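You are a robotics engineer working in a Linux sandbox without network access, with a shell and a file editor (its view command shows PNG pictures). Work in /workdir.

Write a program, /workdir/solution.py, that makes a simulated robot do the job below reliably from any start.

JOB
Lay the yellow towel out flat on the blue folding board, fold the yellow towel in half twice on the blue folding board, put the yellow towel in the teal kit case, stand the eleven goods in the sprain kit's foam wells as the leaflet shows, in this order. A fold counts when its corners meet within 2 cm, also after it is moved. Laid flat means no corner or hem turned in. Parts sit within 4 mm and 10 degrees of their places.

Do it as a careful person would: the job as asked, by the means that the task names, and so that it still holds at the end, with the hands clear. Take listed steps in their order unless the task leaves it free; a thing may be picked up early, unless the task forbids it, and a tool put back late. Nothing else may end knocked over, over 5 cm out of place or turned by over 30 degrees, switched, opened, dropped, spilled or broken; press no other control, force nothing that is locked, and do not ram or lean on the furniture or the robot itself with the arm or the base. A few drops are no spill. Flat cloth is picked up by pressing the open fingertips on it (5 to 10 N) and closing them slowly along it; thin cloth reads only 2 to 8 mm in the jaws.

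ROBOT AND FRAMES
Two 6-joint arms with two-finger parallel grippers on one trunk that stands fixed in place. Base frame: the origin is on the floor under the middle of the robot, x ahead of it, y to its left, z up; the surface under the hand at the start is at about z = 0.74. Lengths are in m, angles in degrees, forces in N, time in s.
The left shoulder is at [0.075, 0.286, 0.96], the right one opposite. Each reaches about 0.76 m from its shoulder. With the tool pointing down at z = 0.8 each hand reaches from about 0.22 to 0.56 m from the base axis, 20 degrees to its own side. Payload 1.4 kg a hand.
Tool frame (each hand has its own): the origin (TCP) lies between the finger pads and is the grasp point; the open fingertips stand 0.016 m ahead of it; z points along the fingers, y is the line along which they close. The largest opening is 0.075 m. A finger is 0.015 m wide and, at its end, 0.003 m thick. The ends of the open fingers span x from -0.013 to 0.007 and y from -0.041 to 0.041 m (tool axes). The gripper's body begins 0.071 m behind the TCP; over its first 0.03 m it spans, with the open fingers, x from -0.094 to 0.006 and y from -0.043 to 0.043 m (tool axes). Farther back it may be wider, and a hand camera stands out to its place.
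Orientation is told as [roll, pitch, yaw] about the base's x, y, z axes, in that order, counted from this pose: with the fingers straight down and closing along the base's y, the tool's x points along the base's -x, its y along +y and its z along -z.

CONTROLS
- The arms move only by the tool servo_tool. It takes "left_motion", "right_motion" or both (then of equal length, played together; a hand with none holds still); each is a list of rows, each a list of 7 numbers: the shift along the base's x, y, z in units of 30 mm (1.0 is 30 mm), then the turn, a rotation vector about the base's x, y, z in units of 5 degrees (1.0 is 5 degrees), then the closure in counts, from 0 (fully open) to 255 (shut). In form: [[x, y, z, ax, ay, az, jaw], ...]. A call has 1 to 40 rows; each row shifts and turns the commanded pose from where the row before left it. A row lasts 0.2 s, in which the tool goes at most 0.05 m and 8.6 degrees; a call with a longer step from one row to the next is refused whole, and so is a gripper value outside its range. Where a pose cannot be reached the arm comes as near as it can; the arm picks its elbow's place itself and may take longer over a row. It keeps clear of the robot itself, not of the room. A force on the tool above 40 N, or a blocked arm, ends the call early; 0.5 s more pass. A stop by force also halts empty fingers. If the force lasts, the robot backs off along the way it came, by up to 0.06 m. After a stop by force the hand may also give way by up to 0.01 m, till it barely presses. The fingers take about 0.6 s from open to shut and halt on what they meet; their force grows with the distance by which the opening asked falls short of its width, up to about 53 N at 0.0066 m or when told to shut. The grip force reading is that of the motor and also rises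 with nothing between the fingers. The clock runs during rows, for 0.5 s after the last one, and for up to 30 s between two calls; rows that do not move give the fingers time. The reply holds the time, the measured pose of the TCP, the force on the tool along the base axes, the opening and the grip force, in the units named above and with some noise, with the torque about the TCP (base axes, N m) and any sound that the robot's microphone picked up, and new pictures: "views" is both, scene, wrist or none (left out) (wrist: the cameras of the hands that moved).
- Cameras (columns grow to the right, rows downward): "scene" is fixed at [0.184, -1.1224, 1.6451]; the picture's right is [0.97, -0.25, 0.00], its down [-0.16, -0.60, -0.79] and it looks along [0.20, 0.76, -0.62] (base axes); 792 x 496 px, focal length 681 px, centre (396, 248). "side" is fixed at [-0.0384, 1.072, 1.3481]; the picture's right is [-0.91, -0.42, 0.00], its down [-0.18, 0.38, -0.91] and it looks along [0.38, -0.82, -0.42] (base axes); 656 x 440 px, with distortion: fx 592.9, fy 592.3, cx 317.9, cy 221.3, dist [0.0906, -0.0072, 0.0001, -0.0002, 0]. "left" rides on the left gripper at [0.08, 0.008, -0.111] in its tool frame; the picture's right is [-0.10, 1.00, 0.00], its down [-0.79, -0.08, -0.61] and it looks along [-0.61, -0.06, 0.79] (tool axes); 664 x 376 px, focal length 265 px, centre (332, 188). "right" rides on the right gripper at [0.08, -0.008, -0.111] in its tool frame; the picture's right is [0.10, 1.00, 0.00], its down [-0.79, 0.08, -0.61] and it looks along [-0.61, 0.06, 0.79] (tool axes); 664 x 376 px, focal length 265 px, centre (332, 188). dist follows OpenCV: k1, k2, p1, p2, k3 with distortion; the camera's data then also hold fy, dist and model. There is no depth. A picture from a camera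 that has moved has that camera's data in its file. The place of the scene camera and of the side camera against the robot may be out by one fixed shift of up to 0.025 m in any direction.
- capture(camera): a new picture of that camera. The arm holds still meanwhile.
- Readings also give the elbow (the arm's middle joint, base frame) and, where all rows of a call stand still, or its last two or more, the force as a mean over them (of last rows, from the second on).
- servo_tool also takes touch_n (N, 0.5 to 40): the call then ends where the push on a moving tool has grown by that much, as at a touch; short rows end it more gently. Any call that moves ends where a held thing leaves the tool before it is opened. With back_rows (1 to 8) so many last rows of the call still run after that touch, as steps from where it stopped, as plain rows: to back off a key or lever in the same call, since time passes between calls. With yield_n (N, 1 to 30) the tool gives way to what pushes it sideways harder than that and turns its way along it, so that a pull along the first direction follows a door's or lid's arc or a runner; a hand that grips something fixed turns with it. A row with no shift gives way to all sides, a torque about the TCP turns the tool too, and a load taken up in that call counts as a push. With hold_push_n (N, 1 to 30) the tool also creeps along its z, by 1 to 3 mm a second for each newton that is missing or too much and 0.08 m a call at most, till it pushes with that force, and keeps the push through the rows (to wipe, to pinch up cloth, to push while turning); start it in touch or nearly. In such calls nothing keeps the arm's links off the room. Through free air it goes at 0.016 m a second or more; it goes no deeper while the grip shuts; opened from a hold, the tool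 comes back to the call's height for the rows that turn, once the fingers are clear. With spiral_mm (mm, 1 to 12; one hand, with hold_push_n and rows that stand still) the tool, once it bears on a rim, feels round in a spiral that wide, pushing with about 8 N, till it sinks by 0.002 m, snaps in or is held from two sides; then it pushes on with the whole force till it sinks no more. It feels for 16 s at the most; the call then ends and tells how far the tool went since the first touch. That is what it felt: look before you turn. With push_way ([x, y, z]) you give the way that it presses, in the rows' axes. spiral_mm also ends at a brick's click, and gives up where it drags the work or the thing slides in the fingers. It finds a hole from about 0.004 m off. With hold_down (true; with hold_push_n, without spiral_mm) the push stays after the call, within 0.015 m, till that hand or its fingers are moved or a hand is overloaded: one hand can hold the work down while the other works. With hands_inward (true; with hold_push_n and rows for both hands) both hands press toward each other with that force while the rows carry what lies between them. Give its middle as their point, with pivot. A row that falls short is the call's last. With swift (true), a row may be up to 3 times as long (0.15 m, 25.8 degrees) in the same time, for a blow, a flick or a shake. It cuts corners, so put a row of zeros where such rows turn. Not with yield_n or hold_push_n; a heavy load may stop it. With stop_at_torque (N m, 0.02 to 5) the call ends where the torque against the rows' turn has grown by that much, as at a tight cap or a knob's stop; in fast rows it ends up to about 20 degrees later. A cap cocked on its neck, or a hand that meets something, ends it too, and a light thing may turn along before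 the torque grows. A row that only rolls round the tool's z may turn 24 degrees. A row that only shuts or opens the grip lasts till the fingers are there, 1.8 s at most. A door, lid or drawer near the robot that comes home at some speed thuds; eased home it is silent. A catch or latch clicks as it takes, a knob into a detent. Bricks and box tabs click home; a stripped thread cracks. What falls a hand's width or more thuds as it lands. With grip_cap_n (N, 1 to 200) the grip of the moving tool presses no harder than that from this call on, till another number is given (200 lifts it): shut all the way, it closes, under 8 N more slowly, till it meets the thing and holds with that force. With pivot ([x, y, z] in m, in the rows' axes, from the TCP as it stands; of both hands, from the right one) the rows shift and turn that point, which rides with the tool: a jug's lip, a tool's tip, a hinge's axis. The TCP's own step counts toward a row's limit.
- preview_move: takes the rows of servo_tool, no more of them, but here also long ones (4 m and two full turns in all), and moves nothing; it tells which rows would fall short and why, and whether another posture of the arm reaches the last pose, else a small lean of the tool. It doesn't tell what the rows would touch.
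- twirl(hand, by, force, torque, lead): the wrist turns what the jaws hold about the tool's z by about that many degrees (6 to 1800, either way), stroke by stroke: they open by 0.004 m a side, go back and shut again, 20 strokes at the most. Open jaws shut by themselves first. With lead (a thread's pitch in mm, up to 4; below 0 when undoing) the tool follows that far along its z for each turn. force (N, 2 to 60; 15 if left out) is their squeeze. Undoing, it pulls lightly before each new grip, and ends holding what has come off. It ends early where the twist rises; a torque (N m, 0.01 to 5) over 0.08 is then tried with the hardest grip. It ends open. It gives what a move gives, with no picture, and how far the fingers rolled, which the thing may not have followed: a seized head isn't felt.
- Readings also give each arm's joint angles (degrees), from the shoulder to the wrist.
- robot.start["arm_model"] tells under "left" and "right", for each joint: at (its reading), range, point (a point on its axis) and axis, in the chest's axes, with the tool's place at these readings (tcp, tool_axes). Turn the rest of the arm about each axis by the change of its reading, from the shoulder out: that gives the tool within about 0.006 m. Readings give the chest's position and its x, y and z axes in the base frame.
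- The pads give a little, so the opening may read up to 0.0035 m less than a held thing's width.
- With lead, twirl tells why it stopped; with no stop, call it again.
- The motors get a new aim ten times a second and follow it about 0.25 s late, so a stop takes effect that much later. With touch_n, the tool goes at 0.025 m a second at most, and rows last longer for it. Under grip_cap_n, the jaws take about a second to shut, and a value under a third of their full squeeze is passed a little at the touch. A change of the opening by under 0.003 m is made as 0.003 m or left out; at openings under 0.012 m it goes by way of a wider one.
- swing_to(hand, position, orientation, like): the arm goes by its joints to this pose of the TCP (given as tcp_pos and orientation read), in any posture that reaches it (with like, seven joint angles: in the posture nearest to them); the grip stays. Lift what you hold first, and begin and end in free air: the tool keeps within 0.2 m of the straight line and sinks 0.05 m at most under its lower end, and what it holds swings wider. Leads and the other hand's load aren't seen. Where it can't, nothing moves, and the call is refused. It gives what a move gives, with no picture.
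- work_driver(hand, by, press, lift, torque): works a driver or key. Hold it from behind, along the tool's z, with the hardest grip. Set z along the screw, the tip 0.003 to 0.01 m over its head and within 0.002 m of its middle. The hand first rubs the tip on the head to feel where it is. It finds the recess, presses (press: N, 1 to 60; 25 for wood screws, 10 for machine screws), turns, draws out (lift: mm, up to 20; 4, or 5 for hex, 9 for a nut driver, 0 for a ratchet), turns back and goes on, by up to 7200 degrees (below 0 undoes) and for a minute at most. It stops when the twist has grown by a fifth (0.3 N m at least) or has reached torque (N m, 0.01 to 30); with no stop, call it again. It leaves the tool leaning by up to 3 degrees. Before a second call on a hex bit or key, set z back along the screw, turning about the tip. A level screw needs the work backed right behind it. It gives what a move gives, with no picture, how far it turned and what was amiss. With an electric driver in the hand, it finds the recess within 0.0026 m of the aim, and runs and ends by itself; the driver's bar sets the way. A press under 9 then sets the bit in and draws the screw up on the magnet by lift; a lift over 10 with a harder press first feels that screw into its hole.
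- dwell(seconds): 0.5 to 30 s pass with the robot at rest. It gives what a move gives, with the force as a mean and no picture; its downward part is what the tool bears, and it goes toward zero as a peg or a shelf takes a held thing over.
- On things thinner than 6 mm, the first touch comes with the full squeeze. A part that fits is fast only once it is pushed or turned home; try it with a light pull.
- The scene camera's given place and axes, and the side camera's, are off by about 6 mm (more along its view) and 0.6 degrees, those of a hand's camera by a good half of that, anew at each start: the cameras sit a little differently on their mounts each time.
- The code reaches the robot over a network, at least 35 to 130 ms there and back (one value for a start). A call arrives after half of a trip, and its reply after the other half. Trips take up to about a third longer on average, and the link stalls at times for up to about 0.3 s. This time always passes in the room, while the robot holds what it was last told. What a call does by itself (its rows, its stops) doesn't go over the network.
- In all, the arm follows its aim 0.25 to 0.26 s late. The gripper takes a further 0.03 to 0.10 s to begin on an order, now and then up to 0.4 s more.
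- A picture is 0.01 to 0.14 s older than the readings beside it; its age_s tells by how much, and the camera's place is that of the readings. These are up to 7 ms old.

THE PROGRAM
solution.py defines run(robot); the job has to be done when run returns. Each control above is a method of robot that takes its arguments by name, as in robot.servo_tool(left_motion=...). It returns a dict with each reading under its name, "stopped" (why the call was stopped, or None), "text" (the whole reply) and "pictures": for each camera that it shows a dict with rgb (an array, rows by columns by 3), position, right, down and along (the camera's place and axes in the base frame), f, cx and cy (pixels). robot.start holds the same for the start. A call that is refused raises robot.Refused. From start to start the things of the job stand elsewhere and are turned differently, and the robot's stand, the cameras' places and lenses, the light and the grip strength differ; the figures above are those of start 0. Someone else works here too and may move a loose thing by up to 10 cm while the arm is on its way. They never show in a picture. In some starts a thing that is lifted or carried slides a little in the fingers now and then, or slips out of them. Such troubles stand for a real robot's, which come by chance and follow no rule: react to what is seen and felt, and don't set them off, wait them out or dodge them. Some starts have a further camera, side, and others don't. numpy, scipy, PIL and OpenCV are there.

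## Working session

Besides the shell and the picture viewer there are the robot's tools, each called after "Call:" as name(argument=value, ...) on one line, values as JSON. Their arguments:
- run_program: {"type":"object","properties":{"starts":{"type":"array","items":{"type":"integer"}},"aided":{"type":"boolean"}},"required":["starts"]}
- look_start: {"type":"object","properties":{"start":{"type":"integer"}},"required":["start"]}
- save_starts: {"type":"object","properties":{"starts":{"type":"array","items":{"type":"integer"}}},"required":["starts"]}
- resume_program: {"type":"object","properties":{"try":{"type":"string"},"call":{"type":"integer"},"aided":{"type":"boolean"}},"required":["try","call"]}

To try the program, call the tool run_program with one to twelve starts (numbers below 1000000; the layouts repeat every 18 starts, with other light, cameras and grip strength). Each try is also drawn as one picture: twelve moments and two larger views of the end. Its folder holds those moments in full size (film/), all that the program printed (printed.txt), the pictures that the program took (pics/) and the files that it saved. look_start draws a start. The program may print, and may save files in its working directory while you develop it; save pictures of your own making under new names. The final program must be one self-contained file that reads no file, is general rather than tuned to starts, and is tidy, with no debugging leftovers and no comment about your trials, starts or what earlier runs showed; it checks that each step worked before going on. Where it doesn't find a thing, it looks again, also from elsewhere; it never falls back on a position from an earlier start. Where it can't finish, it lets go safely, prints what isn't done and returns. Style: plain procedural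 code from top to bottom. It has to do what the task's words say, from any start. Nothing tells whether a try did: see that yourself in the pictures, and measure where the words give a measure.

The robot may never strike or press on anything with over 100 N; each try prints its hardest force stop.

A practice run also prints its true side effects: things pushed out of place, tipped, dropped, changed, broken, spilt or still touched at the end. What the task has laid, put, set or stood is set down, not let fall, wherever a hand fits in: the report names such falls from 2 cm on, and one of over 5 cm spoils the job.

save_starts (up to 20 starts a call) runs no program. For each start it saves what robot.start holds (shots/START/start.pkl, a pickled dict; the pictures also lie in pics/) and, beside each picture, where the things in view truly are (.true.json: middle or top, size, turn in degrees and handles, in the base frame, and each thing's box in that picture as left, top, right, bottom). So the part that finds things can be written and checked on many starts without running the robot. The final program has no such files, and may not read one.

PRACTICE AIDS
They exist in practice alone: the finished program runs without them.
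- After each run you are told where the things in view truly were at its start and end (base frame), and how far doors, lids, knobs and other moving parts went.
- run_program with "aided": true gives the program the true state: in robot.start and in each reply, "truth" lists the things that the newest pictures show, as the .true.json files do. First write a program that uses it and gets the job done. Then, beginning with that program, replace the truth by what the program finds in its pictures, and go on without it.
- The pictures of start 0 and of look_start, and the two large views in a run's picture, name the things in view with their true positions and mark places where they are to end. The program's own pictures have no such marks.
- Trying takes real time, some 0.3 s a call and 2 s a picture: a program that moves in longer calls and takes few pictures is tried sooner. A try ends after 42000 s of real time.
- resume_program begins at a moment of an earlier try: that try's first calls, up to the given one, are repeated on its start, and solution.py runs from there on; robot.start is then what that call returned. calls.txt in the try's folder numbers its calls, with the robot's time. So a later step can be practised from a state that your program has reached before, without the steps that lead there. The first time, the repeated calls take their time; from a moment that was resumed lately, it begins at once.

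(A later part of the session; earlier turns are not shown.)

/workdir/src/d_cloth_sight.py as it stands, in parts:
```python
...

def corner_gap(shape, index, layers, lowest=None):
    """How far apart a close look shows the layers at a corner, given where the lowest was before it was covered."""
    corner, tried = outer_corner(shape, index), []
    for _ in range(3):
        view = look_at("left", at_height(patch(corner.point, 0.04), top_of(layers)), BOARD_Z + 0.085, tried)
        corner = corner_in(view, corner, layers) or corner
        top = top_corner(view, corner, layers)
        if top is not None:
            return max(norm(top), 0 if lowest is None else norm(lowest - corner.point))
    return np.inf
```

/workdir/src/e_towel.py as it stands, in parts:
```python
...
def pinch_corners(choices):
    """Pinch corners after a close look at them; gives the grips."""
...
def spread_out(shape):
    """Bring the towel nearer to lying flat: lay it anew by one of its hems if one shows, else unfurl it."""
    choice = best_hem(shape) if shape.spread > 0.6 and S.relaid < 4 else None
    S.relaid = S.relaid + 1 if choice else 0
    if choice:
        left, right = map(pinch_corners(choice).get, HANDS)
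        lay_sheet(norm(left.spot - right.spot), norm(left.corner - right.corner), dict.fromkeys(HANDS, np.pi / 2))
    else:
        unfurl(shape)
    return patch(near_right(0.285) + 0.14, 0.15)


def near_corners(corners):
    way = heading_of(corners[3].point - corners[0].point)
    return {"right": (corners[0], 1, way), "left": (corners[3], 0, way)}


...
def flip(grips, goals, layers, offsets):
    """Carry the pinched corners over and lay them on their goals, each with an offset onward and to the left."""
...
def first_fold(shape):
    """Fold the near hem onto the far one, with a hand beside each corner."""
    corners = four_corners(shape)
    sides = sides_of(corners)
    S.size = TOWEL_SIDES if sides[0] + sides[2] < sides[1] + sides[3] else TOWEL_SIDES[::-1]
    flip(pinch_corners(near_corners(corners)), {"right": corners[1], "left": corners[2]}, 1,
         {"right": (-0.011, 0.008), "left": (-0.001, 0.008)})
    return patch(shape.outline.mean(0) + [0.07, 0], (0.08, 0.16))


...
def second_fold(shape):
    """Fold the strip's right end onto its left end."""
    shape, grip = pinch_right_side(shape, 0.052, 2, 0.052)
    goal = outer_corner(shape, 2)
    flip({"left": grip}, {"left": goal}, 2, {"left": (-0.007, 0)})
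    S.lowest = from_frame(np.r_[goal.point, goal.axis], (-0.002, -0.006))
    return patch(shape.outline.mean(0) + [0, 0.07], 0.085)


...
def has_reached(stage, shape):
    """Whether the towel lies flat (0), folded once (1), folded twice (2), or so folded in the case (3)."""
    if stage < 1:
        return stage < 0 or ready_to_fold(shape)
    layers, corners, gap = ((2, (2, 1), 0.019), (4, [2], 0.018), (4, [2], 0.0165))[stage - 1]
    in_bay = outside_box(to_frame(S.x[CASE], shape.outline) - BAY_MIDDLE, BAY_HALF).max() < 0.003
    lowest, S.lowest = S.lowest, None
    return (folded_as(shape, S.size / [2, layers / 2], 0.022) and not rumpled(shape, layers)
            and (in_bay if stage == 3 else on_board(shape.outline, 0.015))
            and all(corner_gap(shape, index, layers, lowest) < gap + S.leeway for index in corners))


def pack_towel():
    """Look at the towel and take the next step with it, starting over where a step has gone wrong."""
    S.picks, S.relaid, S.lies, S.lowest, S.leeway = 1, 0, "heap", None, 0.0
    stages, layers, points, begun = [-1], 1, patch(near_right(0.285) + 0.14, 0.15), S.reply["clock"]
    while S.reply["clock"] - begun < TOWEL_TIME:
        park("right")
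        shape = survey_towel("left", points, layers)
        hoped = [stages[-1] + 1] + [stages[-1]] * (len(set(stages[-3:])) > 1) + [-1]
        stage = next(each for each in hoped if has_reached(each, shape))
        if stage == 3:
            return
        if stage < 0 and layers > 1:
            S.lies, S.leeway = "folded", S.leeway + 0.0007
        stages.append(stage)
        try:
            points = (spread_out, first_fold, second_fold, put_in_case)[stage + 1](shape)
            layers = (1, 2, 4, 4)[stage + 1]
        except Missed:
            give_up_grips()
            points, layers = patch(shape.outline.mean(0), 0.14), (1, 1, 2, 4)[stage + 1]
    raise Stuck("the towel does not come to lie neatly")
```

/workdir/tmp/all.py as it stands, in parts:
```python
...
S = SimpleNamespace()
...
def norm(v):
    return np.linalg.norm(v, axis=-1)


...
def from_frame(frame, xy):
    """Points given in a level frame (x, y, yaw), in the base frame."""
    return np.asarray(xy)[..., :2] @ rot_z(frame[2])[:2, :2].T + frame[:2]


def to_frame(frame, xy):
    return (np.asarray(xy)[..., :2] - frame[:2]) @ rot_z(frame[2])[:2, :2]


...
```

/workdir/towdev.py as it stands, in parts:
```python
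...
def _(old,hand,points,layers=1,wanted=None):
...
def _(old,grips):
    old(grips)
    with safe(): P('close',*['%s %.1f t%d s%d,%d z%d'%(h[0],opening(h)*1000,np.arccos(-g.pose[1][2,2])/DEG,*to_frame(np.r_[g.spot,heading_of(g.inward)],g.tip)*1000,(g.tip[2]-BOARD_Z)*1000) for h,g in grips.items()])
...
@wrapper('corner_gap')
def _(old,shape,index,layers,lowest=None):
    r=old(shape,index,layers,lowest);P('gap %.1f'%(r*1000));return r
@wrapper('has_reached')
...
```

View /workdir/tmp/a.png

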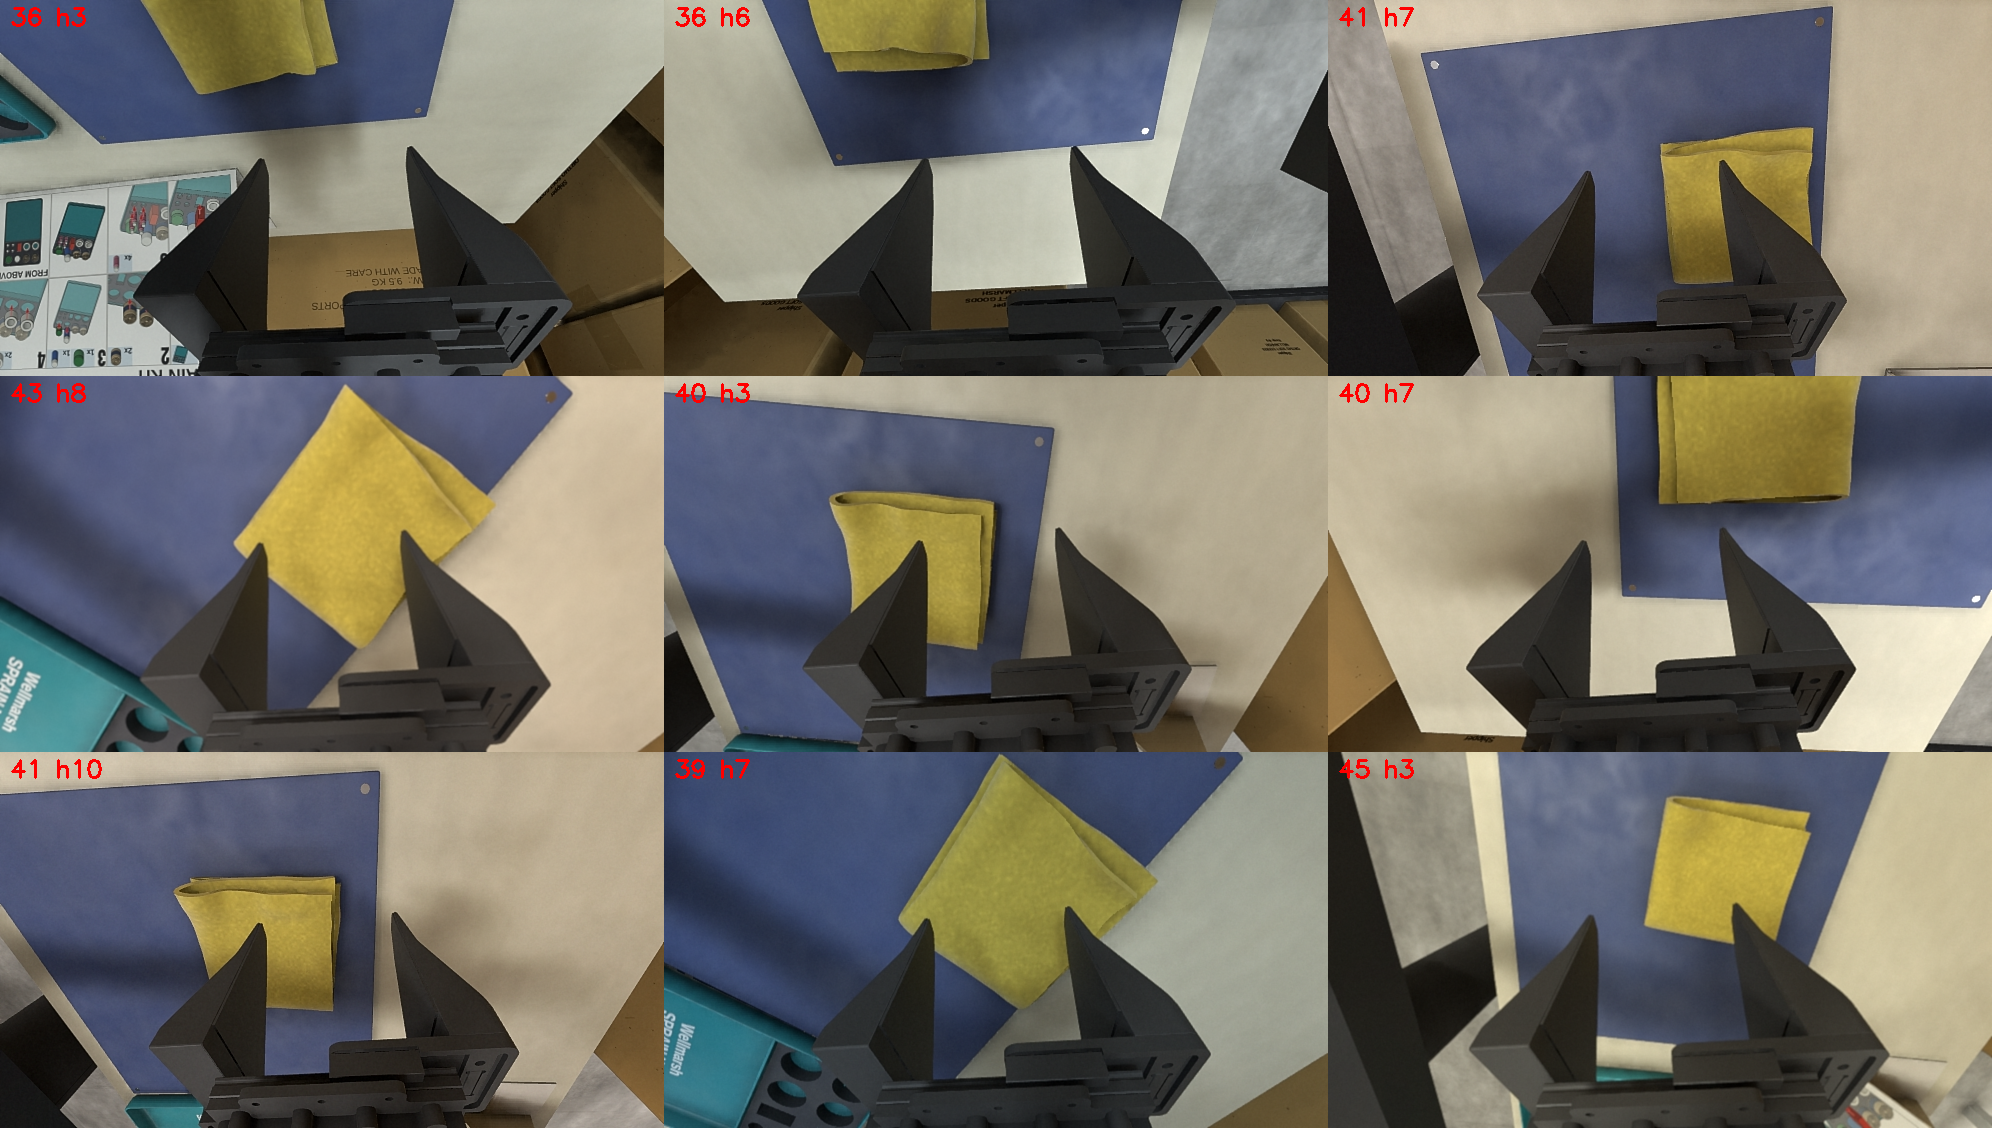

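```bash
cd /workdir; cp -r src tmp/src_027; python3 - <<'EOF'
import re
p='src/e_towel.py';s=open(p).read()
s=s.replace('''    flip(pinch_corners(near_corners(corners)), {"right": corners[1], "left": corners[2]}, 1,
         {"right": (-0.011, 0.008), "left": (-0.001, 0.008)})
''','''    flip(pinch_corners(near_corners(corners)), {"right": corners[1], "left": corners[2]}, 1,
         {"right": (-0.0125, 0.0125), "left": (-0.001, 0.0115)})
    S.covered = {1: corners[1].point - [0.007, 0.004], 2: corners[2].point + [0.004, -0.001]}
''')
s=s.replace('''    flip({"left": grip}, {"left": goal}, 2, {"left": (-0.007, 0)})
    S.lowest = from_frame(np.r_[goal.point, goal.axis], (-0.002, -0.006))
''','''    flip({"left": grip}, {"left": goal}, 2, {"left": (-0.007, -0.002)})
    S.covered = {2: from_frame(np.r_[goal.point, goal.axis], (-0.002, -0.008))}
''')
s=s.replace('''    lowest, S.lowest = S.lowest, None
''','')
s=s.replace("corner_gap(shape, index, layers, lowest)","corner_gap(shape, index, layers)")
s=s.replace('''S.picks, S.relaid, S.lies, S.lowest, S.leeway = 1, 0, "heap", None, 0.0''','''S.picks, S.relaid, S.lies, S.covered, S.leeway = 1, 0, "heap", {}, 0.0''')
s=s.replace('''        stages.append(stage)
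''','''        stages.append(stage)
        S.covered = {}
''')
s=s.replace("if shape.spread > 0.6 and S.relaid < 4 else None","if shape.spread > 0.6 and S.relaid < (5 if shape.spread > 0.93 else 3) else None")
open(p,'w').write(s)
p='src/d_cloth_sight.py';s=open(p).read()
s=s.replace('''def corner_gap(shape, index, layers, lowest=None):
    """How far apart a close look shows the layers at a corner, given where the lowest was before it was covered."""''','''def corner_gap(shape, index, layers):
    """How far apart a close look shows the layers at a corner; the lowest counts where it was seen before the fold."""''')
s=s.replace('''            return max(norm(top), 0 if lowest is None else norm(lowest - corner.point))
''','''            lowest = to_frame(np.r_[corner.point, corner.axis], S.covered[index]) if index in S.covered else top
            return max(norm(top), norm(lowest), norm(lowest - top) - 0.004)
''')
open(p,'w').write(s)
p='towdev.py';s=open(p).read()
s=s.replace('''def _(old,shape,index,layers,lowest=None):
    r=old(shape,index,layers,lowest);''','''def _(old,shape,index,layers):
    r=old(shape,index,layers);''')
open(p,'w').write(s)
EOF
diff -r tmp/src_027 src; cat devlib.py; cat gooddev.py; cat harness.py; cat lib.py
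```

```text
diff -r tmp/src_027/d_cloth_sight.py src/d_cloth_sight.py
177,178c177,178
< def corner_gap(shape, index, layers, lowest=None):
<     """How far apart a close look shows the layers at a corner, given where the lowest was before it was covered."""
---
> def corner_gap(shape, index, layers):
>     """How far apart a close look shows the layers at a corner; the lowest counts where it was seen before the fold."""
185c185,186
<             return max(norm(top), 0 if lowest is None else norm(lowest - corner.point))
---
>             lowest = to_frame(np.r_[corner.point, corner.axis], S.covered[index]) if index in S.covered else top
>             return max(norm(top), norm(lowest), norm(lowest - top) - 0.004)
diff -r tmp/src_027/e_towel.py src/e_towel.py
287c287
<     choice = best_hem(shape) if shape.spread > 0.6 and S.relaid < 4 else None
---
>     choice = best_hem(shape) if shape.spread > 0.6 and S.relaid < (5 if shape.spread > 0.93 else 3) else None
363c363,364
<          {"right": (-0.011, 0.008), "left": (-0.001, 0.008)})
---
>          {"right": (-0.0125, 0.0125), "left": (-0.001, 0.0115)})
>     S.covered = {1: corners[1].point - [0.007, 0.004], 2: corners[2].point + [0.004, -0.001]}
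392,393c393,394
<     flip({"left": grip}, {"left": goal}, 2, {"left": (-0.007, 0)})
<     S.lowest = from_frame(np.r_[goal.point, goal.axis], (-0.002, -0.006))
---
>     flip({"left": grip}, {"left": goal}, 2, {"left": (-0.007, -0.002)})
>     S.covered = {2: from_frame(np.r_[goal.point, goal.axis], (-0.002, -0.008))}
419d419
<     lowest, S.lowest = S.lowest, None
422c422
<             and all(corner_gap(shape, index, layers, lowest) < gap + S.leeway for index in corners))
---
>             and all(corner_gap(shape, index, layers) < gap + S.leeway for index in corners))
427c427
<     S.picks, S.relaid, S.lies, S.lowest, S.leeway = 1, 0, "heap", None, 0.0
---
>     S.picks, S.relaid, S.lies, S.covered, S.leeway = 1, 0, "heap", {}, 0.0
438a439
>         S.covered = {}
import sys,os,pickle,traceback
from harness import *
np.set_printoptions(precision=3,suppress=True,linewidth=220)
F=open('dev.txt','w') if '/runs/' in os.getcwd() else sys.stdout
def P(*a): print(*a,file=F,flush=True)
def start_no(): return int(os.getcwd().split('start')[-1].split('_')[0])
def true_towel():
    T=[t for t in (S.robot.truth or []) if 'towel' in t['name']]
    return T[0] if T else None
def map_image(shape,marks=(),T=None,title=''):
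    g=level_grid(from_frame(S.x[CASE],BAY_MIDDLE) if 'bay' in title else S.x[BOARD],.23,.0015)[::-1,::-1];im=np.zeros(g.shape[:2]+(3,),np.float32)
    for v in shape.views[::-1]:
        uv=project(v,at_height(g,BOARD_Z+.002));m=in_sight(v,uv);im[m]=sample(v.rgb,uv)[m]
    im=np.ascontiguousarray(im.astype(np.uint8));px=lambda p:tuple(np.round((g[0,0]-np.asarray(p)[:2])[::-1]/.0015).astype(int).tolist())
    for p,c in zip(shape.outline[::2],shape.clear[::2]): cv2.circle(im,px(p),0,(0,255,0) if c else (255,0,255))
    for p in marks: cv2.drawMarker(im,px(p),(255,255,255),0,9)
    if T:
        for k,p in enumerate(T['own_corners']): cv2.circle(im,px(p),4,(255,0,0));cv2.putText(im,'%d:%d'%(k,p[2]*1000-746),tuple(np.array(px(p))+5),0,.35,(255,255,255))
    cv2.putText(im,title,(3,12),0,.42,(255,80,80));return im
NOTE=[0]
def note(tag,shape=None,marks=()):
    T=true_towel();NOTE[0]+=1
    P(tag,'call',S.robot.n,'t',S.reply['clock'],'real %d'%(time.time()-S.robot.t0),'open',[opening(h) for h in HANDS],'spread %.2f views %s clear %.2f'%(shape.spread,[int(v.located) for v in shape.views],shape.clear.mean()) if shape else '',T and (T['lies_open'],T['own_corners']))
    if shape is not None: cv2.imwrite('m%02d.png'%NOTE[0],map_image(shape,marks,T,'%d %s %s'%(start_no(),tag,T and T['lies_open']))[...,::-1])
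def snapshot(path=None):
    d={k:v for k,v in S.__dict__.items() if k!='robot'};d['_truth']=S.robot.truth;d['_n']=S.robot.n
    d['reply']={k:v for k,v in d['reply'].items() if k not in('pictures','arm_model')}
    pickle.dump(d,open(path or 'snap%03d.pkl'%S.robot.n,'wb'));P('snapshot',S.robot.n)
def restore(robot,path):
    S.__dict__.clear();d=pickle.load(open('/workdir/runs/'+path,'rb'));S.robot=robot;robot.truth=d.pop('_truth');robot.n=d.pop('_n');S.__dict__.update(d)
def run_no(): return int(os.path.basename(os.getcwd()).split('_')[0])
def shot(cam,tag):
    p=S.robot.capture(camera=cam)['pictures'][cam];NOTE[0]+=1;im=np.ascontiguousarray(p['rgb'][...,::-1])
    if cam in HANDS: im=im[68:,178:486]
    cv2.putText(im,'%d %s %s'%(run_no(),cam,tag),(3,12),0,.42,(80,80,255));cv2.imwrite('m%02d.png'%NOTE[0],im)
def corners_true(): return np.array(true_towel()['own_corners'])
def report(tag,hands):
    S.robot.capture(camera='scene')
    P('  ',tag,[(h,np.sort((norm(corners_true()-tip_of(h))*1000).round())[:2],opening(h)) for h in hands])
def gaps(tag,shape):
    C=corners_true();D=norm(C[:,None]-C)*1000
    r=cv2.minAreaRect(shape.outline.astype(np.float32))
    P('GAPS',tag,np.sort(D[np.triu_indices(4,1)]).round(),'xy',np.sort(norm((C[:,None]-C)[...,:2])[np.triu_indices(4,1)]*1000).round()[[1,5]],((C-[0,0,.746])*1000).round().astype(int).tolist(),'rect',np.round(r[1],4),'sides',sides_of(four_corners(shape)))
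def resume(robot,snap,n=None):
    restore(robot,snap);take_readings(robot.start)
    if n: robot.n=n
    for h in HANDS:
        S.aim[h]=forward(h,S.q[h]);S.doubt[h][:,0,0]+=(2*DEG)**2;S.jaw[h]=OPEN if opening(h)>.07 else opening(h) if opening(h)>.012 else 0
def wide(cam,tag):
    p=S.robot.capture(camera=cam)['pictures'][cam];NOTE[0]+=1;im=np.ascontiguousarray(p['rgb'][...,::-1])
    im=im[100:300,232:432] if cam in HANDS else im
    im=cv2.resize(im,(308,308),interpolation=cv2.INTER_CUBIC)
    cv2.putText(im,'%d %s %s'%(run_no(),cam,tag),(3,12),0,.42,(80,80,255));cv2.imwrite('m%02d.png'%NOTE[0],im)
def watch(cam,point,half,tag):
    v=make_view(cam,S.robot.capture(camera=cam)['pictures'][cam]);NOTE[0]+=1
    uv=project(v,np.asarray(point,float));r=max(half*v.f/norm(point-v.pose[0]),12)
    im=cv2.resize(cv2.getRectSubPix(v.rgb,(int(2*r),int(2*r)),tuple(uv.tolist())),(308,308),interpolation=cv2.INTER_CUBIC).clip(0,255).astype(np.uint8)[...,::-1].copy()
    cv2.putText(im,'%d %s %s'%(run_no(),cam,tag),(3,12),0,.42,(80,80,255));cv2.imwrite('m%02d.png'%NOTE[0],im)
def full(cam,tag):
    p=S.robot.capture(camera=cam)['pictures'][cam];NOTE[0]+=1;im=cv2.resize(np.ascontiguousarray(p['rgb'][:300,150:514,::-1]),(308,308),interpolation=cv2.INTER_AREA)
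    cv2.putText(im,'%d %s %s'%(run_no(),cam,tag),(3,12),0,.42,(80,80,255));cv2.imwrite('m%02d.png'%NOTE[0],im)
# dev wrappers for the goods
DEVG=SimpleNamespace(n=0,case=None,limit=120*60)
def T_case(): return [t for t in (S.robot.truth or []) if t['name']=='teal kit case' and 'centre' in t]
def mine(p): return at_height(from_frame(np.r_[S.x[CASE][:2],S.x[BOARD][2]],np.array(p[:2])-DEVG.case),p[2])
def mm(v): return str((np.asarray(v)*1000).round().astype(int).tolist()).replace(', ',',')
def W(*a): print(*a,end=' ',file=F,flush=True)
def true_of(good,within=.03):
    if DEVG.case is None: return None
    c=middle_of(good);T=[t for t in S.robot.truth if t['name'].endswith(good.kind) and norm(mine(t['centre'])-c)<within]
    return min(T,key=lambda t:norm(mine(t['centre'])-c)) if T else None
def err(good,within=.03):
    t=true_of(good,within);return '?' if t is None else mm(middle_of(good)-mine(t['centre']))+'%d/%d'%(np.arccos(min(good.axes[2,2],1))/DEG,t['tilt'])
@wrapper('look_at_goods')
def _(old):
    view=old();DEVG.n+=1;f=sys._getframe(2);tag=f.f_code.co_name
    if T_case(): DEVG.case=np.array(T_case()[0]['centre'][:2])
    pickle.dump(dict(view=slim(view),tag=tag,T=S.robot.truth,x=S.x,goods=S.goods,target=S.held,tool=tool_pose('right'),width=opening('right'),filled=S.filled,case_seen=view.case_seen,call=S.robot.n),open('g%03d.pkl'%DEVG.n,'wb'));return view
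@wrapper('see_goods')
def _(old,view,fallen=()):
    before=list(S.goods);old(view,fallen);new=[g for g in S.goods if not any(g is b for b in before)];gone=[g for g in before if not any(g is b for b in S.goods)]
    if not S.handled: W('s%d+%d'%(DEVG.n,len(new)));new=[g for g in new if DEVG.case is not None and true_of(g,.008) is None]
    for g in new: W('NEW%d'%DEVG.n,g.kind,mm(g.foot[:2]),err(g),'m%.2f'%g.match)
    for g in gone: W('GONE%d'%DEVG.n,g.kind,mm(g.foot[:2]),err(g))
@wrapper('plan_for')
def _(old,index):
    if time.time()-S.robot.t0>DEVG.limit: raise Stuck('dev time')
    p=old(index);W('\n%d%s%s t%d c%.1f g%d #%d'%(index,p.good.kind[:3],'*' if p.index is None else '',np.arccos(-p.take[1][2,2])/DEG*np.sign(p.take[1][2,0]),p.cost,DEVG.n+1,S.robot.n));DEVG.good=p.good;return p
@wrapper('work_jaws')
def _(old,widths,**k):
    if 'grip_cap_n' in k: g=DEVG.good;W('see',err(g))
    r=old(widths,**k)
    if 'grip_cap_n' in k: W('w%.0f'%(opening('right')*1000))
    return r
@wrapper('look_in_hand')
def _(old):
    h=S.held.hold;v=old();W('|%d%d%s'%(v.located,v.case_seen,'' if S.held.hold is not h else 'NOFIT'),err(S.held));return v
@wrapper('has_entered')
def _(old,good,index):
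    r=old(good,index);W('in' if r else 'OUT'+mm(good.foot-well_place(index).foot));return r
@wrapper('check_seated')
def _(old,good,view):
    n=DEVG.n;old(good,view);last=len(S.filled)==11 and DEVG.__dict__.get('full');DEVG.full=len(S.filled)==11
    if not last or DEVG.n>n or good.well is None: W('=>',good.kind[:3] if last else '','ok' if good.well is not None else 'LOOSE','+%d'%(DEVG.n-n) if DEVG.n>n else '',err(good),'t%d r%d'%(S.reply['clock'],(time.time()-S.robot.t0)/60))
@wrapper('follow')
def _(old,*a,**k):
    r=old(*a,**k)
    if not r and 'hold_push_n' not in k: W('{#%d %s}'%(S.robot.n,(S.reply['stopped'] or '')[15:70] or re.findall(r'\(row \d+: ([^;]*); short by ([\d.]+)',S.reply['text'])[:1]))
    return r
def _init(self,*a): Exception.__init__(self,*a);W('MISSED(%s)'%a[0])
Missed.__init__=_init
def knock(kind):
    S.search,S.handled,S.missed,S.looked_from=np.array([.4,-.3]),False,[],[];park('left');find_case('right');find_goods()
    p=min((plan_move(g) for g in S.goods if g.kind==kind),key=lambda p:p.cost);DEVG.good=g=p.good;take(p);spots,c=free_spots(g);rng=np.random.default_rng(start_no())
    turns=(rot_z(HEADINGS[::2])[:,None]@rot_y(np.array([72*DEG]))[0]@rot_z(HEADINGS[::4])).reshape(-1,3,3)
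    feet=spots[:,None]+.035*UP-(turns@(half_size(kind)*UP))
    cost=c[:,None]+hold_costs(g,SimpleNamespace(foot=feet,axes=turns),g.hold,.006)+rng.random(feet.shape[:2])+10*((turns@g.hold[1])[:,2,1])**2
    i,j=np.unravel_index(cost.argmin(),cost.shape);W('knock',cost.min())
    cross_over(pose_at(SimpleNamespace(foot=feet[i,j],axes=turns[j]),g.hold),0);work_jaws({'right':[.07]*4});S.held=None;S.goods=[]
    glide({'right':[shifted(tool_pose('right'),.06*UP)]});cross_over(rest_pose('right'),OPEN)
    old=globals()['find_goods']
    def f(): S.handled=True;globals()['find_goods']=old;old()
    globals()['find_goods']=f
import pickle,time,json
class Rec:
    """dev only: logs calls"""
    def __init__(s,robot):
        s.r=robot;s.start=robot.start;s.Refused=robot.Refused;s.n=0;s.f=open('log.pkl','wb');pickle.dump(('start',{},robot.start),s.f);s.t0=time.time();s.truth=robot.start.get('truth')
    def __getattr__(s,name):
        def call(**kw):
            r=getattr(s.r,name)(**kw);s.n+=1
            q=dict(r);q['real']=time.time()-s.t0
            if r.get('truth'): s.truth=r['truth']
            pickle.dump((name,kw,q),s.f);s.f.flush()
            if r.get('stopped'): print('   call',s.n,'stopped:',r['stopped'])
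            return r
        return call
def readlog(path):
    out=[]
    with open(path,'rb') as f:
        while True:
            try: out.append(pickle.load(f))
            except EOFError: return out
import glob
SRC=''.join(open(f).read() for f in sorted(glob.glob('/workdir/src/[a-y]_*.py')))
open('/workdir/tmp/all.py','w').write(SRC)
exec(compile(SRC,'/workdir/tmp/all.py','exec'))
import os,sys
if '/runs/' not in os.getcwd() and os.path.exists('/workdir/tmp/a.png'): os.remove('/workdir/tmp/a.png')
```

```bash
cd /workdir; cat src/b_sight.py
```

```text
# ---------------------------------------------------------------------------------------------- pictures

def sample(image, uv):
    """Bilinear values of an image at pixel positions."""
    flat = (uv.reshape(-1, 2) - 0.5).clip(-9, 9999).astype(np.float32)
    count = len(flat)
    grid = np.resize(flat, (count // 512 + 1, 512, 2)) if count else np.zeros((1, 1, 2), np.float32)
    values = cv2.remap(image.astype(np.float32, copy=False), grid, None, cv2.INTER_LINEAR,
                       borderMode=cv2.BORDER_REPLICATE)
    return values.reshape(-1, *image.shape[2:])[:count].reshape(uv.shape[:-1] + image.shape[2:])


def project(view, points):
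    local = (points - view.pose[0]) @ view.pose[1]
    return view.centre + view.f * local[..., :2] / np.maximum(local[..., 2:], 1e-3)


def rays(view, uv):
    return at_height((uv - view.centre) / view.f, 1.0) @ view.pose[1].T


def on_level(view, uv, z):
    """Where the rays through these pixels meet a height."""
    ray = rays(view, uv)
    return view.pose[0] + ray * ((z - view.pose[0][2]) / np.minimum(ray[..., 2], -1e-3))[..., None]


def in_sight(view, uv):
    """Which pixel positions lie in the picture and are not hidden by the camera's own hand."""
    inside = (uv > 1).all(-1) & (uv < 2 * view.centre - 1).all(-1)
    return inside & (sample(view.hidden, uv) == 0)


def behind_beam(camera, points):
    """Which points the robot's own beam hides from a camera's place."""
    low, high = ((BEAM_MIDDLE + side * BEAM_HALF - camera) / (points - camera + 1e-9) for side in (-1, 1))
    return np.maximum(np.minimum(low, high).max(-1), 0) < np.minimum(np.maximum(low, high).min(-1), 1)


def pixels_of(mask):
    return np.argwhere(mask)[:, ::-1] + 0.5


def grow(mask, pixels):
    disc = cv2.getStructuringElement(cv2.MORPH_ELLIPSE, (2 * abs(pixels) + 1,) * 2)
    return (cv2.dilate if pixels > 0 else cv2.erode)(mask.astype(np.uint8), disc) > 0


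def table_colour(view):
    """The colour of the bare table top in a picture."""
    uv = np.mgrid[2:2 * view.centre[0]:4, 2:2 * view.centre[1]:4].reshape(2, -1).T
    xy = on_level(view, uv, TABLE_Z)[:, :2]
    rgb = sample(view.rgb, uv[outside_box(xy - [0.5, 0], [0.3, 0.6]) < 0]) + 2
    rgb = rgb[(np.abs(np.log(rgb / rgb[:, 1:2]) - [0, 0, -0.1]) < [0.16, 1, 0.2]).all(1)]
    if len(rgb) < 50:
        return None
    return np.median(rgb[rgb[:, 1] >= np.percentile(rgb[:, 1], 75)], 0)


def hand_outline(hand, width):
    """The part of a wrist picture that the hand hides at an opening."""
    camera = SimpleNamespace(pose=camera_mount(hand, S.x), f=S.lens[hand][0], centre=S.lens[hand][1])
    mask = np.zeros((2 * camera.centre[::-1]).astype(int), np.uint8)
    parts = [(FINGER + [0, width / 2, 0]) * [1, side, 1] for side in (1, -1)] + [PALM]
    for part in parts:
        for first in range(0, len(part) - 4, 4):
            cv2.fillConvexPoly(mask, cv2.convexHull(project(camera, part[first:first + 8]).astype(np.int32)), 1)
    return grow(mask, 4 if hand in S.fingers_seen else 12).astype(np.float32)


def paint(view):
    """Sort a view's pixels by their colours."""
    red, green, blue = np.moveaxis(view.shade, 2, 0)
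    view.warm, view.cool, view.light = np.log(red / green), np.log(blue / green), green
    warm, cool = view.warm, view.cool
    view.blue = (cool > 0.27) & (warm > -0.33) & (warm < 0) & (green > 0.15) & (green < 0.7)
    view.teal = (warm < -0.3) & (cool > 0.04) & (cool < 0.3) & (green > 0.2)
    view.yellow = (cool < -0.25) & (warm > -0.06) & (warm < 0.2) & (green > 0.1)
    view.bare = (np.abs(warm - 0.02) < 0.13) & (cool > -0.25) & (cool < 0.09) & (green > 0.33)
    view.pale = (np.abs(warm) < 0.12) & (np.abs(cool) < 0.16) & (green > 0.55)
    view.foamy, view.likeness = np.minimum(1.3 * red - 0.3 * green, 0.5), {}


def make_view(camera, picture):
    """A picture with its camera's pose and its colours taken against the table's."""
    view = SimpleNamespace(camera=camera, f=picture["f"], centre=np.array([picture["cx"], picture["cy"]]))
    view.rgb = picture["rgb"].astype(np.float32)
    if camera in HANDS:
        place, axes = given_pose(picture)
        axes = axes @ S.mount[camera][1].T
        view.q, view.play = inverse(camera, (place - axes @ S.mount[camera][0], axes)), S.play[camera].copy()
        view.hidden = hand_outline(camera, opening(camera))
    else:
        view.hidden = np.zeros(view.rgb.shape[:2], np.float32)
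    view.slack = np.zeros(SLACK.size)
    view.pose = camera_pose(view, S.x, view.slack)
    table = table_colour(view)
    if camera not in S.white:
        S.white[camera] = table if table is not None else np.array([190.0, 190.0, 170.0])
    white = S.white[camera]
    exposure = np.clip(table[1] / white[1], 0.7, 1.4) if table is not None else 1.0
    view.shade = (cv2.GaussianBlur(view.rgb, (0, 0), 0.7) + 2) / (white * exposure).astype(np.float32)
    paint(view)
    if camera in HANDS and camera not in S.fingers_seen and opening(camera) > 0.07:
        see_fingers(view)
        view.pose = camera_pose(view, S.x, view.slack)
    uv = np.mgrid[2:2 * view.centre[0]:4, 2:2 * view.centre[1]:4].T
    beam = grow(behind_beam(view.pose[0], view.pose[0] + 2 * rays(view, uv)), 1).astype(np.float32)
    view.hidden = np.maximum(view.hidden, cv2.resize(beam, view.hidden.shape[::-1]))
    return view


def level_grid(middle, half, step):
    """Points of a level grid; rows run along x and columns along y."""
    x, y = (np.arange(-h, h + step / 2, step) for h in np.broadcast_to(half, 2))
    return np.stack(np.meshgrid(x, y, indexing="ij"), -1) + np.asarray(middle)[:2]


# ------------------------------------------------------------------------------------------- calibration
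# One Kalman filter holds the places of the board and the case, each arm's joint errors and camera mount,
# and the scene camera's error. Every picture of the board's or the case's edges refines it.

BOARD, CASE = slice(0, 3), slice(3, 6)
PART = {"left": slice(6, 28), "right": slice(28, 50), "scene": slice(50, 56)}
OFFSET, BACKLASH, DROOP, SHIFT = slice(0, 6), slice(6, 12), 12, slice(13, 16)
MOUNT_TURN, MOUNT_SHIFT = slice(16, 19), slice(19, 22)
ARM_MEAN = np.r_[np.zeros(6), np.array([-0.05, -0.05, 0, -0.2, -0.15, -0.25, 0.6]) * DEG, np.zeros(9)]
ARM_SPREAD = np.r_[np.array([0.7, 0.7, 0.7, 3.5, 2.5, 4, 0.1, 0.1, 0.15, 0.2, 0.2, 0.2, 0.5]) * DEG,
                   [0.005] * 3, [0.45 * DEG] * 3, [0.004] * 3]
SCENE_SPREAD = np.r_[[0.7 * DEG] * 3, [0.016] * 3]
SLACK = np.r_[np.array([0.1, 0.12, 0.15, 0.25, 0.25, 0.25]) * DEG, [0.0007] * 3]
FINGER = np.array([[x, y, z] for z, low, thick in ((0.016, -0.006, 0.003), (-0.013, -0.026, 0.011),
                                                   (-0.04, -0.07, 0.026), (-0.062, -0.094, 0.028))
                   for x, y in ((0.007, 0), (0.005, thick), (low, 0), (low, 0.003))])
PALM = np.array([[x, y, z] for z, y0 in ((-0.057, 0.036), (-0.072, 0.046), (-0.1, 0.046))
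                 for x in (0.006, -0.094) for y in (-y0, y0)])
FINGER_EDGES = np.array([[(-0.023, 0.0002, -0.008), (-0.010, 0.0002, 0.010)],
                         [(0.0058, 0.0008, 0.0156), (0.0058, 0.0022, 0.0156)],
                         [(0.006, 0.0036, 0.013), (0.006, 0.0068, -0.006)]])


def joint_errors(part, q, play):
    droop = part[DROOP] * np.cos(q[..., 1:4].sum(-1, keepdims=True)) * np.eye(6)[3]
    return part[OFFSET] + part[BACKLASH] * play + droop


def real_pose(hand, part, q, play, slack):
    tcp, axes = forward(hand, q + joint_errors(part, q, play) + slack)
    return tcp + part[SHIFT], axes


def camera_mount(hand, x):
    part = x[PART[hand]]
    return S.mount[hand][0] + part[MOUNT_SHIFT], turn_of(part[MOUNT_TURN]) @ S.mount[hand][1]


def camera_pose(view, x, slack):
    part = x[PART[view.camera]]
    if view.camera not in HANDS:
        place, axes = S.mount[view.camera]
        return place + part[3:], turn_of(part[:3]) @ axes
    tcp, axes = real_pose(view.camera, part, view.q, view.play, slack[:6])
    place, turn = camera_mount(view.camera, x)
    return tcp + axes @ place + slack[6:], axes @ turn


def given_pose(picture):
    axes = Rotation.from_matrix(np.c_[picture["right"], picture["down"], picture["along"]]).as_matrix()
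    return np.array(picture["position"]), axes


def rectangle_edges(middle, half, count, extent):
    """Points and outward normals along a rectangle's sides."""
    along = np.linspace(-extent, extent, count)[:, None]
    normals = np.array([[1, 0], [-1, 0], [0, 1], [0, -1]])
    points = [middle + (normal + along * normal[::-1]) * half for normal in normals]
    return np.vstack(points), np.repeat(normals, count, 0)


def well_edges(kind, middle):
    if kind == "box":
        return rectangle_edges(middle, BOX_HALF + WELL_PLAY, 5, 0.7)
    count = 14 if kind == "vial" else 24
    normals = direction(np.arange(count) * 2 * np.pi / count)
    return middle + normals * (GOODS[kind][0] + WELL_PLAY), normals


def picture_normals(view, points, normals):
    """Pixel positions of points on level edges, and the edges' outward normals in the picture."""
    uv = project(view, points)
    along = unit(project(view, points + 0.001 * np.cross(UP, normals)) - uv)
    across = np.stack([along[:, 1], -along[:, 0]], 1)
    return uv, across * np.sign(((project(view, points + 0.001 * normals) - uv) * across).sum(1))[:, None]


def edge_facing(view, points, normals):
    """Above zero where a level edge's normal points away from the camera."""
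    sight = points - view.pose[0]
    return (sight[:, :2] * normals[:, :2]).sum(1) / np.abs(sight[:, 2])


def find_rise(profiles, steps):
    """Place and size of the steepest rise in each profile."""
    slope = profiles[:, 2:] - profiles[:, :-2]
    best, rows = slope[:, 1:-1].argmax(1) + 1, np.arange(len(slope))
    before, peak, after = slope[rows, best - 1], slope[rows, best], slope[rows, best + 1]
    shift = np.clip((before - after) / (2 * (before - 2 * peak + after) - 1e-9), -1, 1)
    return steps[best + 1] + shift * (steps[1] - steps[0]), peak


def outline_matches(view, frame, x, reach):
    """Pixels where the board's or the case's colour meets the table, each with the nearest model point."""
    half, top, colour = (BOARD_HALF, BOARD_Z, view.blue) if frame is BOARD else (CASE_HALF, RIM_Z, view.teal)
    table = grow(grow(view.bare, -2), 2)
    patches = ndimage.label(~table & (view.hidden == 0))[0]
    within = project(view, at_height(from_frame(x[frame], level_grid((0, 0), 0.8 * half, 0.02)), top))
    within = within[in_sight(view, within) & (sample(colour, within) > 0.5)].astype(int)
    counts = np.bincount(patches[within[:, 1], within[:, 0]], minlength=patches.max() + 1)
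    colour = colour & (counts > 0.15 * len(within))[patches]
    border = grow(grow(colour, -1) if frame is BOARD else colour, 3) & ~table & grow(table, 1)
    uv = pixels_of(border & (view.hidden == 0))
    local = to_frame(x[frame], on_level(view, uv, top))
    keep = np.flatnonzero(np.abs(outside_box(local, half)) < reach)
    keep = keep[::len(keep) // 120 + 1]
    uv, local = uv[keep], local[keep]
    side = np.eye(2)[(np.abs(local) - half).argmax(1)]
    normals = side * np.sign(local)
    local = local * (1 - side) + normals * half
    normals = at_height(normals, 0.0) @ rot_z(x[frame][2]).T
    points = at_height(from_frame(x[frame], local), top)
    points[edge_facing(view, points, normals) < 0, 2] = TABLE_Z + 0.001
    return at_height(local, points[:, 2]), uv, picture_normals(view, points, normals)[1], len(uv)


def rim_matches(view, frame, x, reach):
    """The sharp edges near the board's outline, or near the far side of the case's rim."""
    half, top = (BOARD_HALF, BOARD_Z) if frame is BOARD else (CASE_HALF, RIM_Z)
    local, normals = rectangle_edges(0, half, *((30, 0.96) if frame is BOARD else (16, 0.85)))
    normals = at_height(normals, 0.0) @ rot_z(x[frame][2]).T
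    points = at_height(from_frame(x[frame], local), top)
    near = edge_facing(view, points, normals) < 0.03
    points[near, 2] = TABLE_Z + 0.001
    uv, across = picture_normals(view, points, normals)
    steps = np.arange(-reach - 1.5, reach + 1.6, 0.5)
    lines = uv[:, None] + steps[:, None] * across[:, None]
    usable = in_sight(view, lines).all(1) & (sample(view.covered, uv) == 0) & ~(near & (frame is CASE))
    usable &= (sample(view.yellow, lines).max(1) == 0) & (sample(view.pale, lines[:, -1]) > 0.5)
    usable &= sample(view.pale, lines[:, 0]) < 0.5
    offset, size = find_rise(sample(view.shade[..., 0], lines), steps)
    good = usable & (size > 0.05) & (np.abs(offset) < reach)
    return at_height(local, points[:, 2])[good], (uv + across * offset[:, None])[good], across[good], usable.sum()


def well_matches(view, frame, x, reach, slide=0):
    """The edges of the empty wells, after sliding their pattern by up to `slide` pixels to its best fit."""
    parts = [well_edges(*WELLS[i]) for i in range(len(WELLS)) if i not in S.filled or len(S.filled) == len(WELLS)]
    local, normals = (np.vstack(p) for p in zip(*parts))
    points = at_height(from_frame(x[frame], local), FOAM_Z)
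    uv, across = picture_normals(view, points, at_height(normals, 0.0) @ rot_z(x[frame][2]).T)
    clear = sample(view.covered, uv) == 0
    if slide:
        spots = uv[clear] + level_grid((0, 0), slide, 1.5).reshape(-1, 1, 2)
        rise = sample(view.foamy, spots + 2.5 * across[clear]) - sample(view.foamy, spots - 2.5 * across[clear])
        votes = (np.clip(rise, -0.1, 0.1) * in_sight(view, spots)).sum(1)
        uv = uv + level_grid((0, 0), slide, 1.5).reshape(-1, 2)[votes.argmax()]
    steps = np.arange(-reach - 1.5, reach + 1.6, 0.5)
    lines = uv[:, None] + steps[:, None] * across[:, None]
    profiles = sample(view.foamy, lines)
    usable = clear & in_sight(view, lines).all(1) & (sample(view.yellow, lines).max(1) == 0)
    offset, size = find_rise(profiles, steps)
    good = usable & (size > 0.02) & (np.abs(offset) < reach)
    return at_height(local, FOAM_Z)[good], (uv + across * offset[:, None])[good], across[good], usable.sum()


def silhouette(view, good):
    """The pixels that a good covers, or would cover if nothing stood before it."""
    points = good.foot + outline_points(good.kind) @ good.axes.T
    mask = np.zeros(view.rgb.shape[:2], np.uint8)
    if ((points - view.pose[0]) @ view.pose[1][:, 2]).min() > 0.01:
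        cv2.fillConvexPoly(mask, cv2.convexHull((16 * project(view, points) - 8).astype(np.int32)), 1, shift=4)
    return mask > 0


def edge_rows(view, frame, x, matches):
    """Pixel misfits of matched edge points, with their slopes by the thing's place and the camera's motion."""
    local, uv, across, _ = matches
    points = at_height(from_frame(x[frame], local), local[:, 2])
    seen = project(view, points)
    depth = (points - view.pose[0]) @ view.pose[1][:, 2]
    slope = np.c_[across * view.f, -(across * (seen - view.centre)).sum(1)] @ view.pose[1].T / depth[:, None]
    by_place = np.c_[slope[:, :2], np.cross(points - at_height(x[frame], 0.0), slope)[:, 2]]
    by_camera = -np.c_[np.cross(points - view.pose[0], slope), slope]
    return ((seen - uv) * across).sum(1), by_place, by_camera


def camera_slopes(view, z):
    """How the camera turns and shifts with each entry of the state and the slack."""
    size = len(S.x)
    slopes = np.zeros((6, len(z)))
    for i in [*range(size)[PART[view.camera]], *range(size, len(z))]:
        nudged = z + 1e-5 * (np.arange(len(z)) == i)
        place, axes = camera_pose(view, nudged[:size], nudged[size:])
        turn = axes @ view.pose[1].T
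        slopes[:, i] = np.r_[turn[2, 1], turn[0, 2], turn[1, 0], place - view.pose[0]] / 1e-5
    return slopes


def fit_view(view, stages, case_spread, looseness):
    """Fit the state to a picture; gives the new state, its information and the share of edges that agree."""
    size = len(S.x)
    spread = S.cov.copy()
    spread[CASE, CASE] += np.diag(np.square([case_spread, case_spread, 5 * case_spread]))
    prior = np.diag(np.r_[np.zeros(size), (SLACK * looseness) ** -2.0])
    prior[:size, :size] = np.linalg.inv(spread)
    start = np.r_[S.x, np.zeros(SLACK.size)]
    z = start.copy()
    view.pose = camera_pose(view, z[:size], z[size:])
    for noise, searches in stages:
        matches = [(frame, search(view, frame, z, *limits)) for search, frame, *limits in searches]
        slopes = camera_slopes(view, z)
        for _ in range(3):
            information, pull, agree = prior.copy(), prior @ (start - z), []
            for frame, found in matches:
                misfit, by_place, by_camera = edge_rows(view, frame, z, found)
                rows = by_camera @ slopes
                rows[:, frame] = by_place
                weight = 1 / (1 + (misfit / noise) ** 2) / (2.5 * noise) ** 2
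                information += rows.T * weight @ rows
                pull -= rows.T @ (weight * misfit)
                agree.append(((np.abs(misfit) < 0.8).sum(), found[3]))
            z = z + np.linalg.solve(information, pull)
            view.pose = camera_pose(view, z[:size], z[size:])
    return z, information, np.array(agree), (z - start) @ prior @ (z - start)


def outline_stage(reach, noise):
    return noise, [(outline_matches, frame, reach) for frame in (BOARD, CASE)]


def edge_stage(reach, noise, slide=0):
    return noise, [(rim_matches, BOARD, reach), (rim_matches, CASE, reach), (well_matches, CASE, reach, slide)]


FINE_FIT = [edge_stage(4, 1.5, 9), edge_stage(3, 1), edge_stage(2.5, 0.5), edge_stage(2, 0.4)]
NEAR_FIT = [outline_stage(0.03, 6), outline_stage(0.015, 2), edge_stage(4, 2, 15)] + FINE_FIT
WIDE_FIT = [outline_stage(0.09, 25), outline_stage(0.06, 12), outline_stage(0.04, 6)] + NEAR_FIT


def locate(view):
    """Refine the view's pose and the calibration by the edges in it; tells whether they agreed."""
    size = len(S.x)
    view.located = view.case_seen = False
    view.covered = grow(sum((silhouette(view, good) for good in S.goods), view.hidden) > 0, 5).astype(np.float32)
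    tries = [(FINE_FIT, 0.0002, 1)] * (view.camera in S.known)
    tries += [(WIDE_FIT, 0.0002, 1), (NEAR_FIT, 0.003, 1), (WIDE_FIT, 0.03, 1), (WIDE_FIT, 0.0002, 12)]
    for stages, case_spread, looseness in tries:
        z, information, agree, surprise = fit_view(view, stages, case_spread, looseness)
        if agree[:, 0].sum() >= 25 and (agree[:, 0] >= 0.65 * agree[:, 1] - 8).all() and surprise < 45:
            S.x, S.cov = z[:size], np.linalg.inv(information)[:size, :size]
            view.slack, view.located, view.case_seen = z[size:], True, agree[1:, 0].sum() >= 30
            S.known.add(view.camera)
            break
    view.pose = camera_pose(view, S.x, view.slack)
    return view.located


def finger_pixels(view, x):
    """Points on the fingertips' outlines in a wrist picture, with their outward normals."""
    camera = SimpleNamespace(pose=camera_mount(view.camera, x), f=view.f, centre=view.centre)
    points, normals = [], []
    for side in (1, -1):
        for a, b in project(camera, (FINGER_EDGES + [0, opening(view.camera) / 2, 0]) * [1, side, 1]):
            points.append(np.linspace(a, b, 6))
            normals.append(np.tile(side * unit(b - a)[::-1] * [1, -1], (6, 1)))
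    return np.vstack(points), np.vstack(normals)


def see_fingers(view):
    """Refine a hand camera's mount by where the empty fingers show in its picture."""
    bright = np.log(np.minimum(view.shade.max(2), 0.5))
    uv, across = finger_pixels(view, S.x)
    slides = level_grid((0, 0), 15, 1.0).reshape(-1, 1, 2)
    rise = sample(bright, uv + slides + 2 * across) - sample(bright, uv + slides - 2 * across)
    steps = np.arange(-5, 5.1, 0.5)
    uv = uv + slides[np.clip(rise, -0.3, 0.3).sum(1).argmax()]
    offset, size = find_rise(sample(view.shade.max(2), uv[:, None] + steps[:, None] * across[:, None]), steps)
    seen, good = uv + across * offset[:, None], (size > 0.015) & (np.abs(offset) < 3.5)
    slopes = [finger_pixels(view, S.x + 1e-5 * nudge)[0] for nudge in np.eye(len(S.x))[PART[view.camera]][-6:]]
    uv = finger_pixels(view, S.x)[0]
    rows = np.zeros((len(uv), len(S.x)))
    rows[:, PART[view.camera]][:, -6:] = ((np.array(slopes) - uv) * across).sum(2).T / 1e-5
    misfit, weight = ((seen - uv) * across).sum(1), good / 1.2 ** 2
    for _ in range(4):
        cov = np.linalg.inv(np.linalg.inv(S.cov) + rows.T * weight @ rows)
        change = cov @ rows.T @ (weight * misfit)
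        left = misfit - rows @ change
        weight = good / (1 + (left / 0.5) ** 2) / 1.2 ** 2
    if ((np.abs(left) < 0.8) & good).reshape(6, 6).mean(1).min() > 0.6:
        S.x, S.cov = S.x + change, cov
        S.fingers_seen.add(view.camera)
        view.hidden = hand_outline(view.camera, opening(view.camera))


def rough_place(views, half, top, colour, yaws):
    """Slide the outline of the board or the case over the colours seen on the table."""
    step = 0.01
    grid = level_grid((0.5, 0), (0.6, 0.9), step)
    own, bare, dark = np.zeros((3,) + grid.shape[:2], np.float32)
    for view in views:
        uv = project(view, at_height(grid, top))
        own += sample(getattr(view, colour), uv) * in_sight(view, uv)
        bare += sample(view.pale, uv) * in_sight(view, uv)
        dark += sample((view.light < 0.5) & ~view.blue & ~view.teal & ~view.yellow, uv) * in_sight(view, uv)
        bare += sample(view.blue & (colour != "blue"), uv) * in_sight(view, uv)
    best = (-np.inf,)
    for yaw in yaws:
        local = to_frame(np.array([0, 0, yaw]), level_grid((0, 0), 0.32, step))
        distance = outside_box(local, half)
        inside, around = distance < 0, (distance >= 0) & (distance < 0.04)
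        foam = inside & (local[..., 0] > BAY_MIDDLE[0] + BAY_HALF[0]) & (colour == "teal")
        score = cv2.filter2D(own, -1, (inside - 0.7 * foam - around).astype(np.float32))
        score += cv2.filter2D(bare, -1, (0.3 * around - inside).astype(np.float32))
        score += cv2.filter2D(dark, -1, 0.4 * foam.astype(np.float32))
        cell = np.unravel_index(score.argmax(), score.shape)
        best = max(best, (score[cell], *grid[cell], yaw))
    if best[0] < 100:
        raise Stuck("the board or the case is not to be seen")
    return np.array(best[1:])


def begin_calibration(pictures):
    S.mount, S.lens, S.white, S.known, S.fingers_seen, S.filled = {}, {}, {}, set(), set(), set()
    S.slack, S.goods, S.held = {hand: np.zeros(6) for hand in HANDS}, [], None
    for camera in PART:
        picture = pictures[camera]
        place, axes = given_pose(picture)
        tcp, tool = read_pose(S.reply, camera) if camera in HANDS else (np.zeros(3), np.eye(3))
        S.mount[camera] = tool.T @ (place - tcp), tool.T @ axes
        S.lens[camera] = picture["f"], np.array([picture["cx"], picture["cy"]])
    S.x = np.r_[np.zeros(6), ARM_MEAN, ARM_MEAN, np.zeros(6)]
    root = np.diag(np.r_[[0.05, 0.05, 0.15] * 2, ARM_SPREAD, ARM_SPREAD, SCENE_SPREAD])
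    for hand in HANDS:
        root[PART[hand], PART[hand]][SHIFT, OFFSET] = -jacobian(hand, HOME) * ARM_SPREAD[OFFSET]
    S.cov = root @ root.T
    views = [make_view(camera, pictures[camera]) for camera in ("scene", "left", "right")]
    S.x[BOARD] = rough_place(views, BOARD_HALF, BOARD_Z, "blue", np.arange(-40, 41, 5) * DEG)
    S.x[CASE] = rough_place(views, CASE_HALF, FOAM_Z, "teal", np.arange(-180, 180, 5) * DEG)
    for view in views:
        locate(view)
    return views
```

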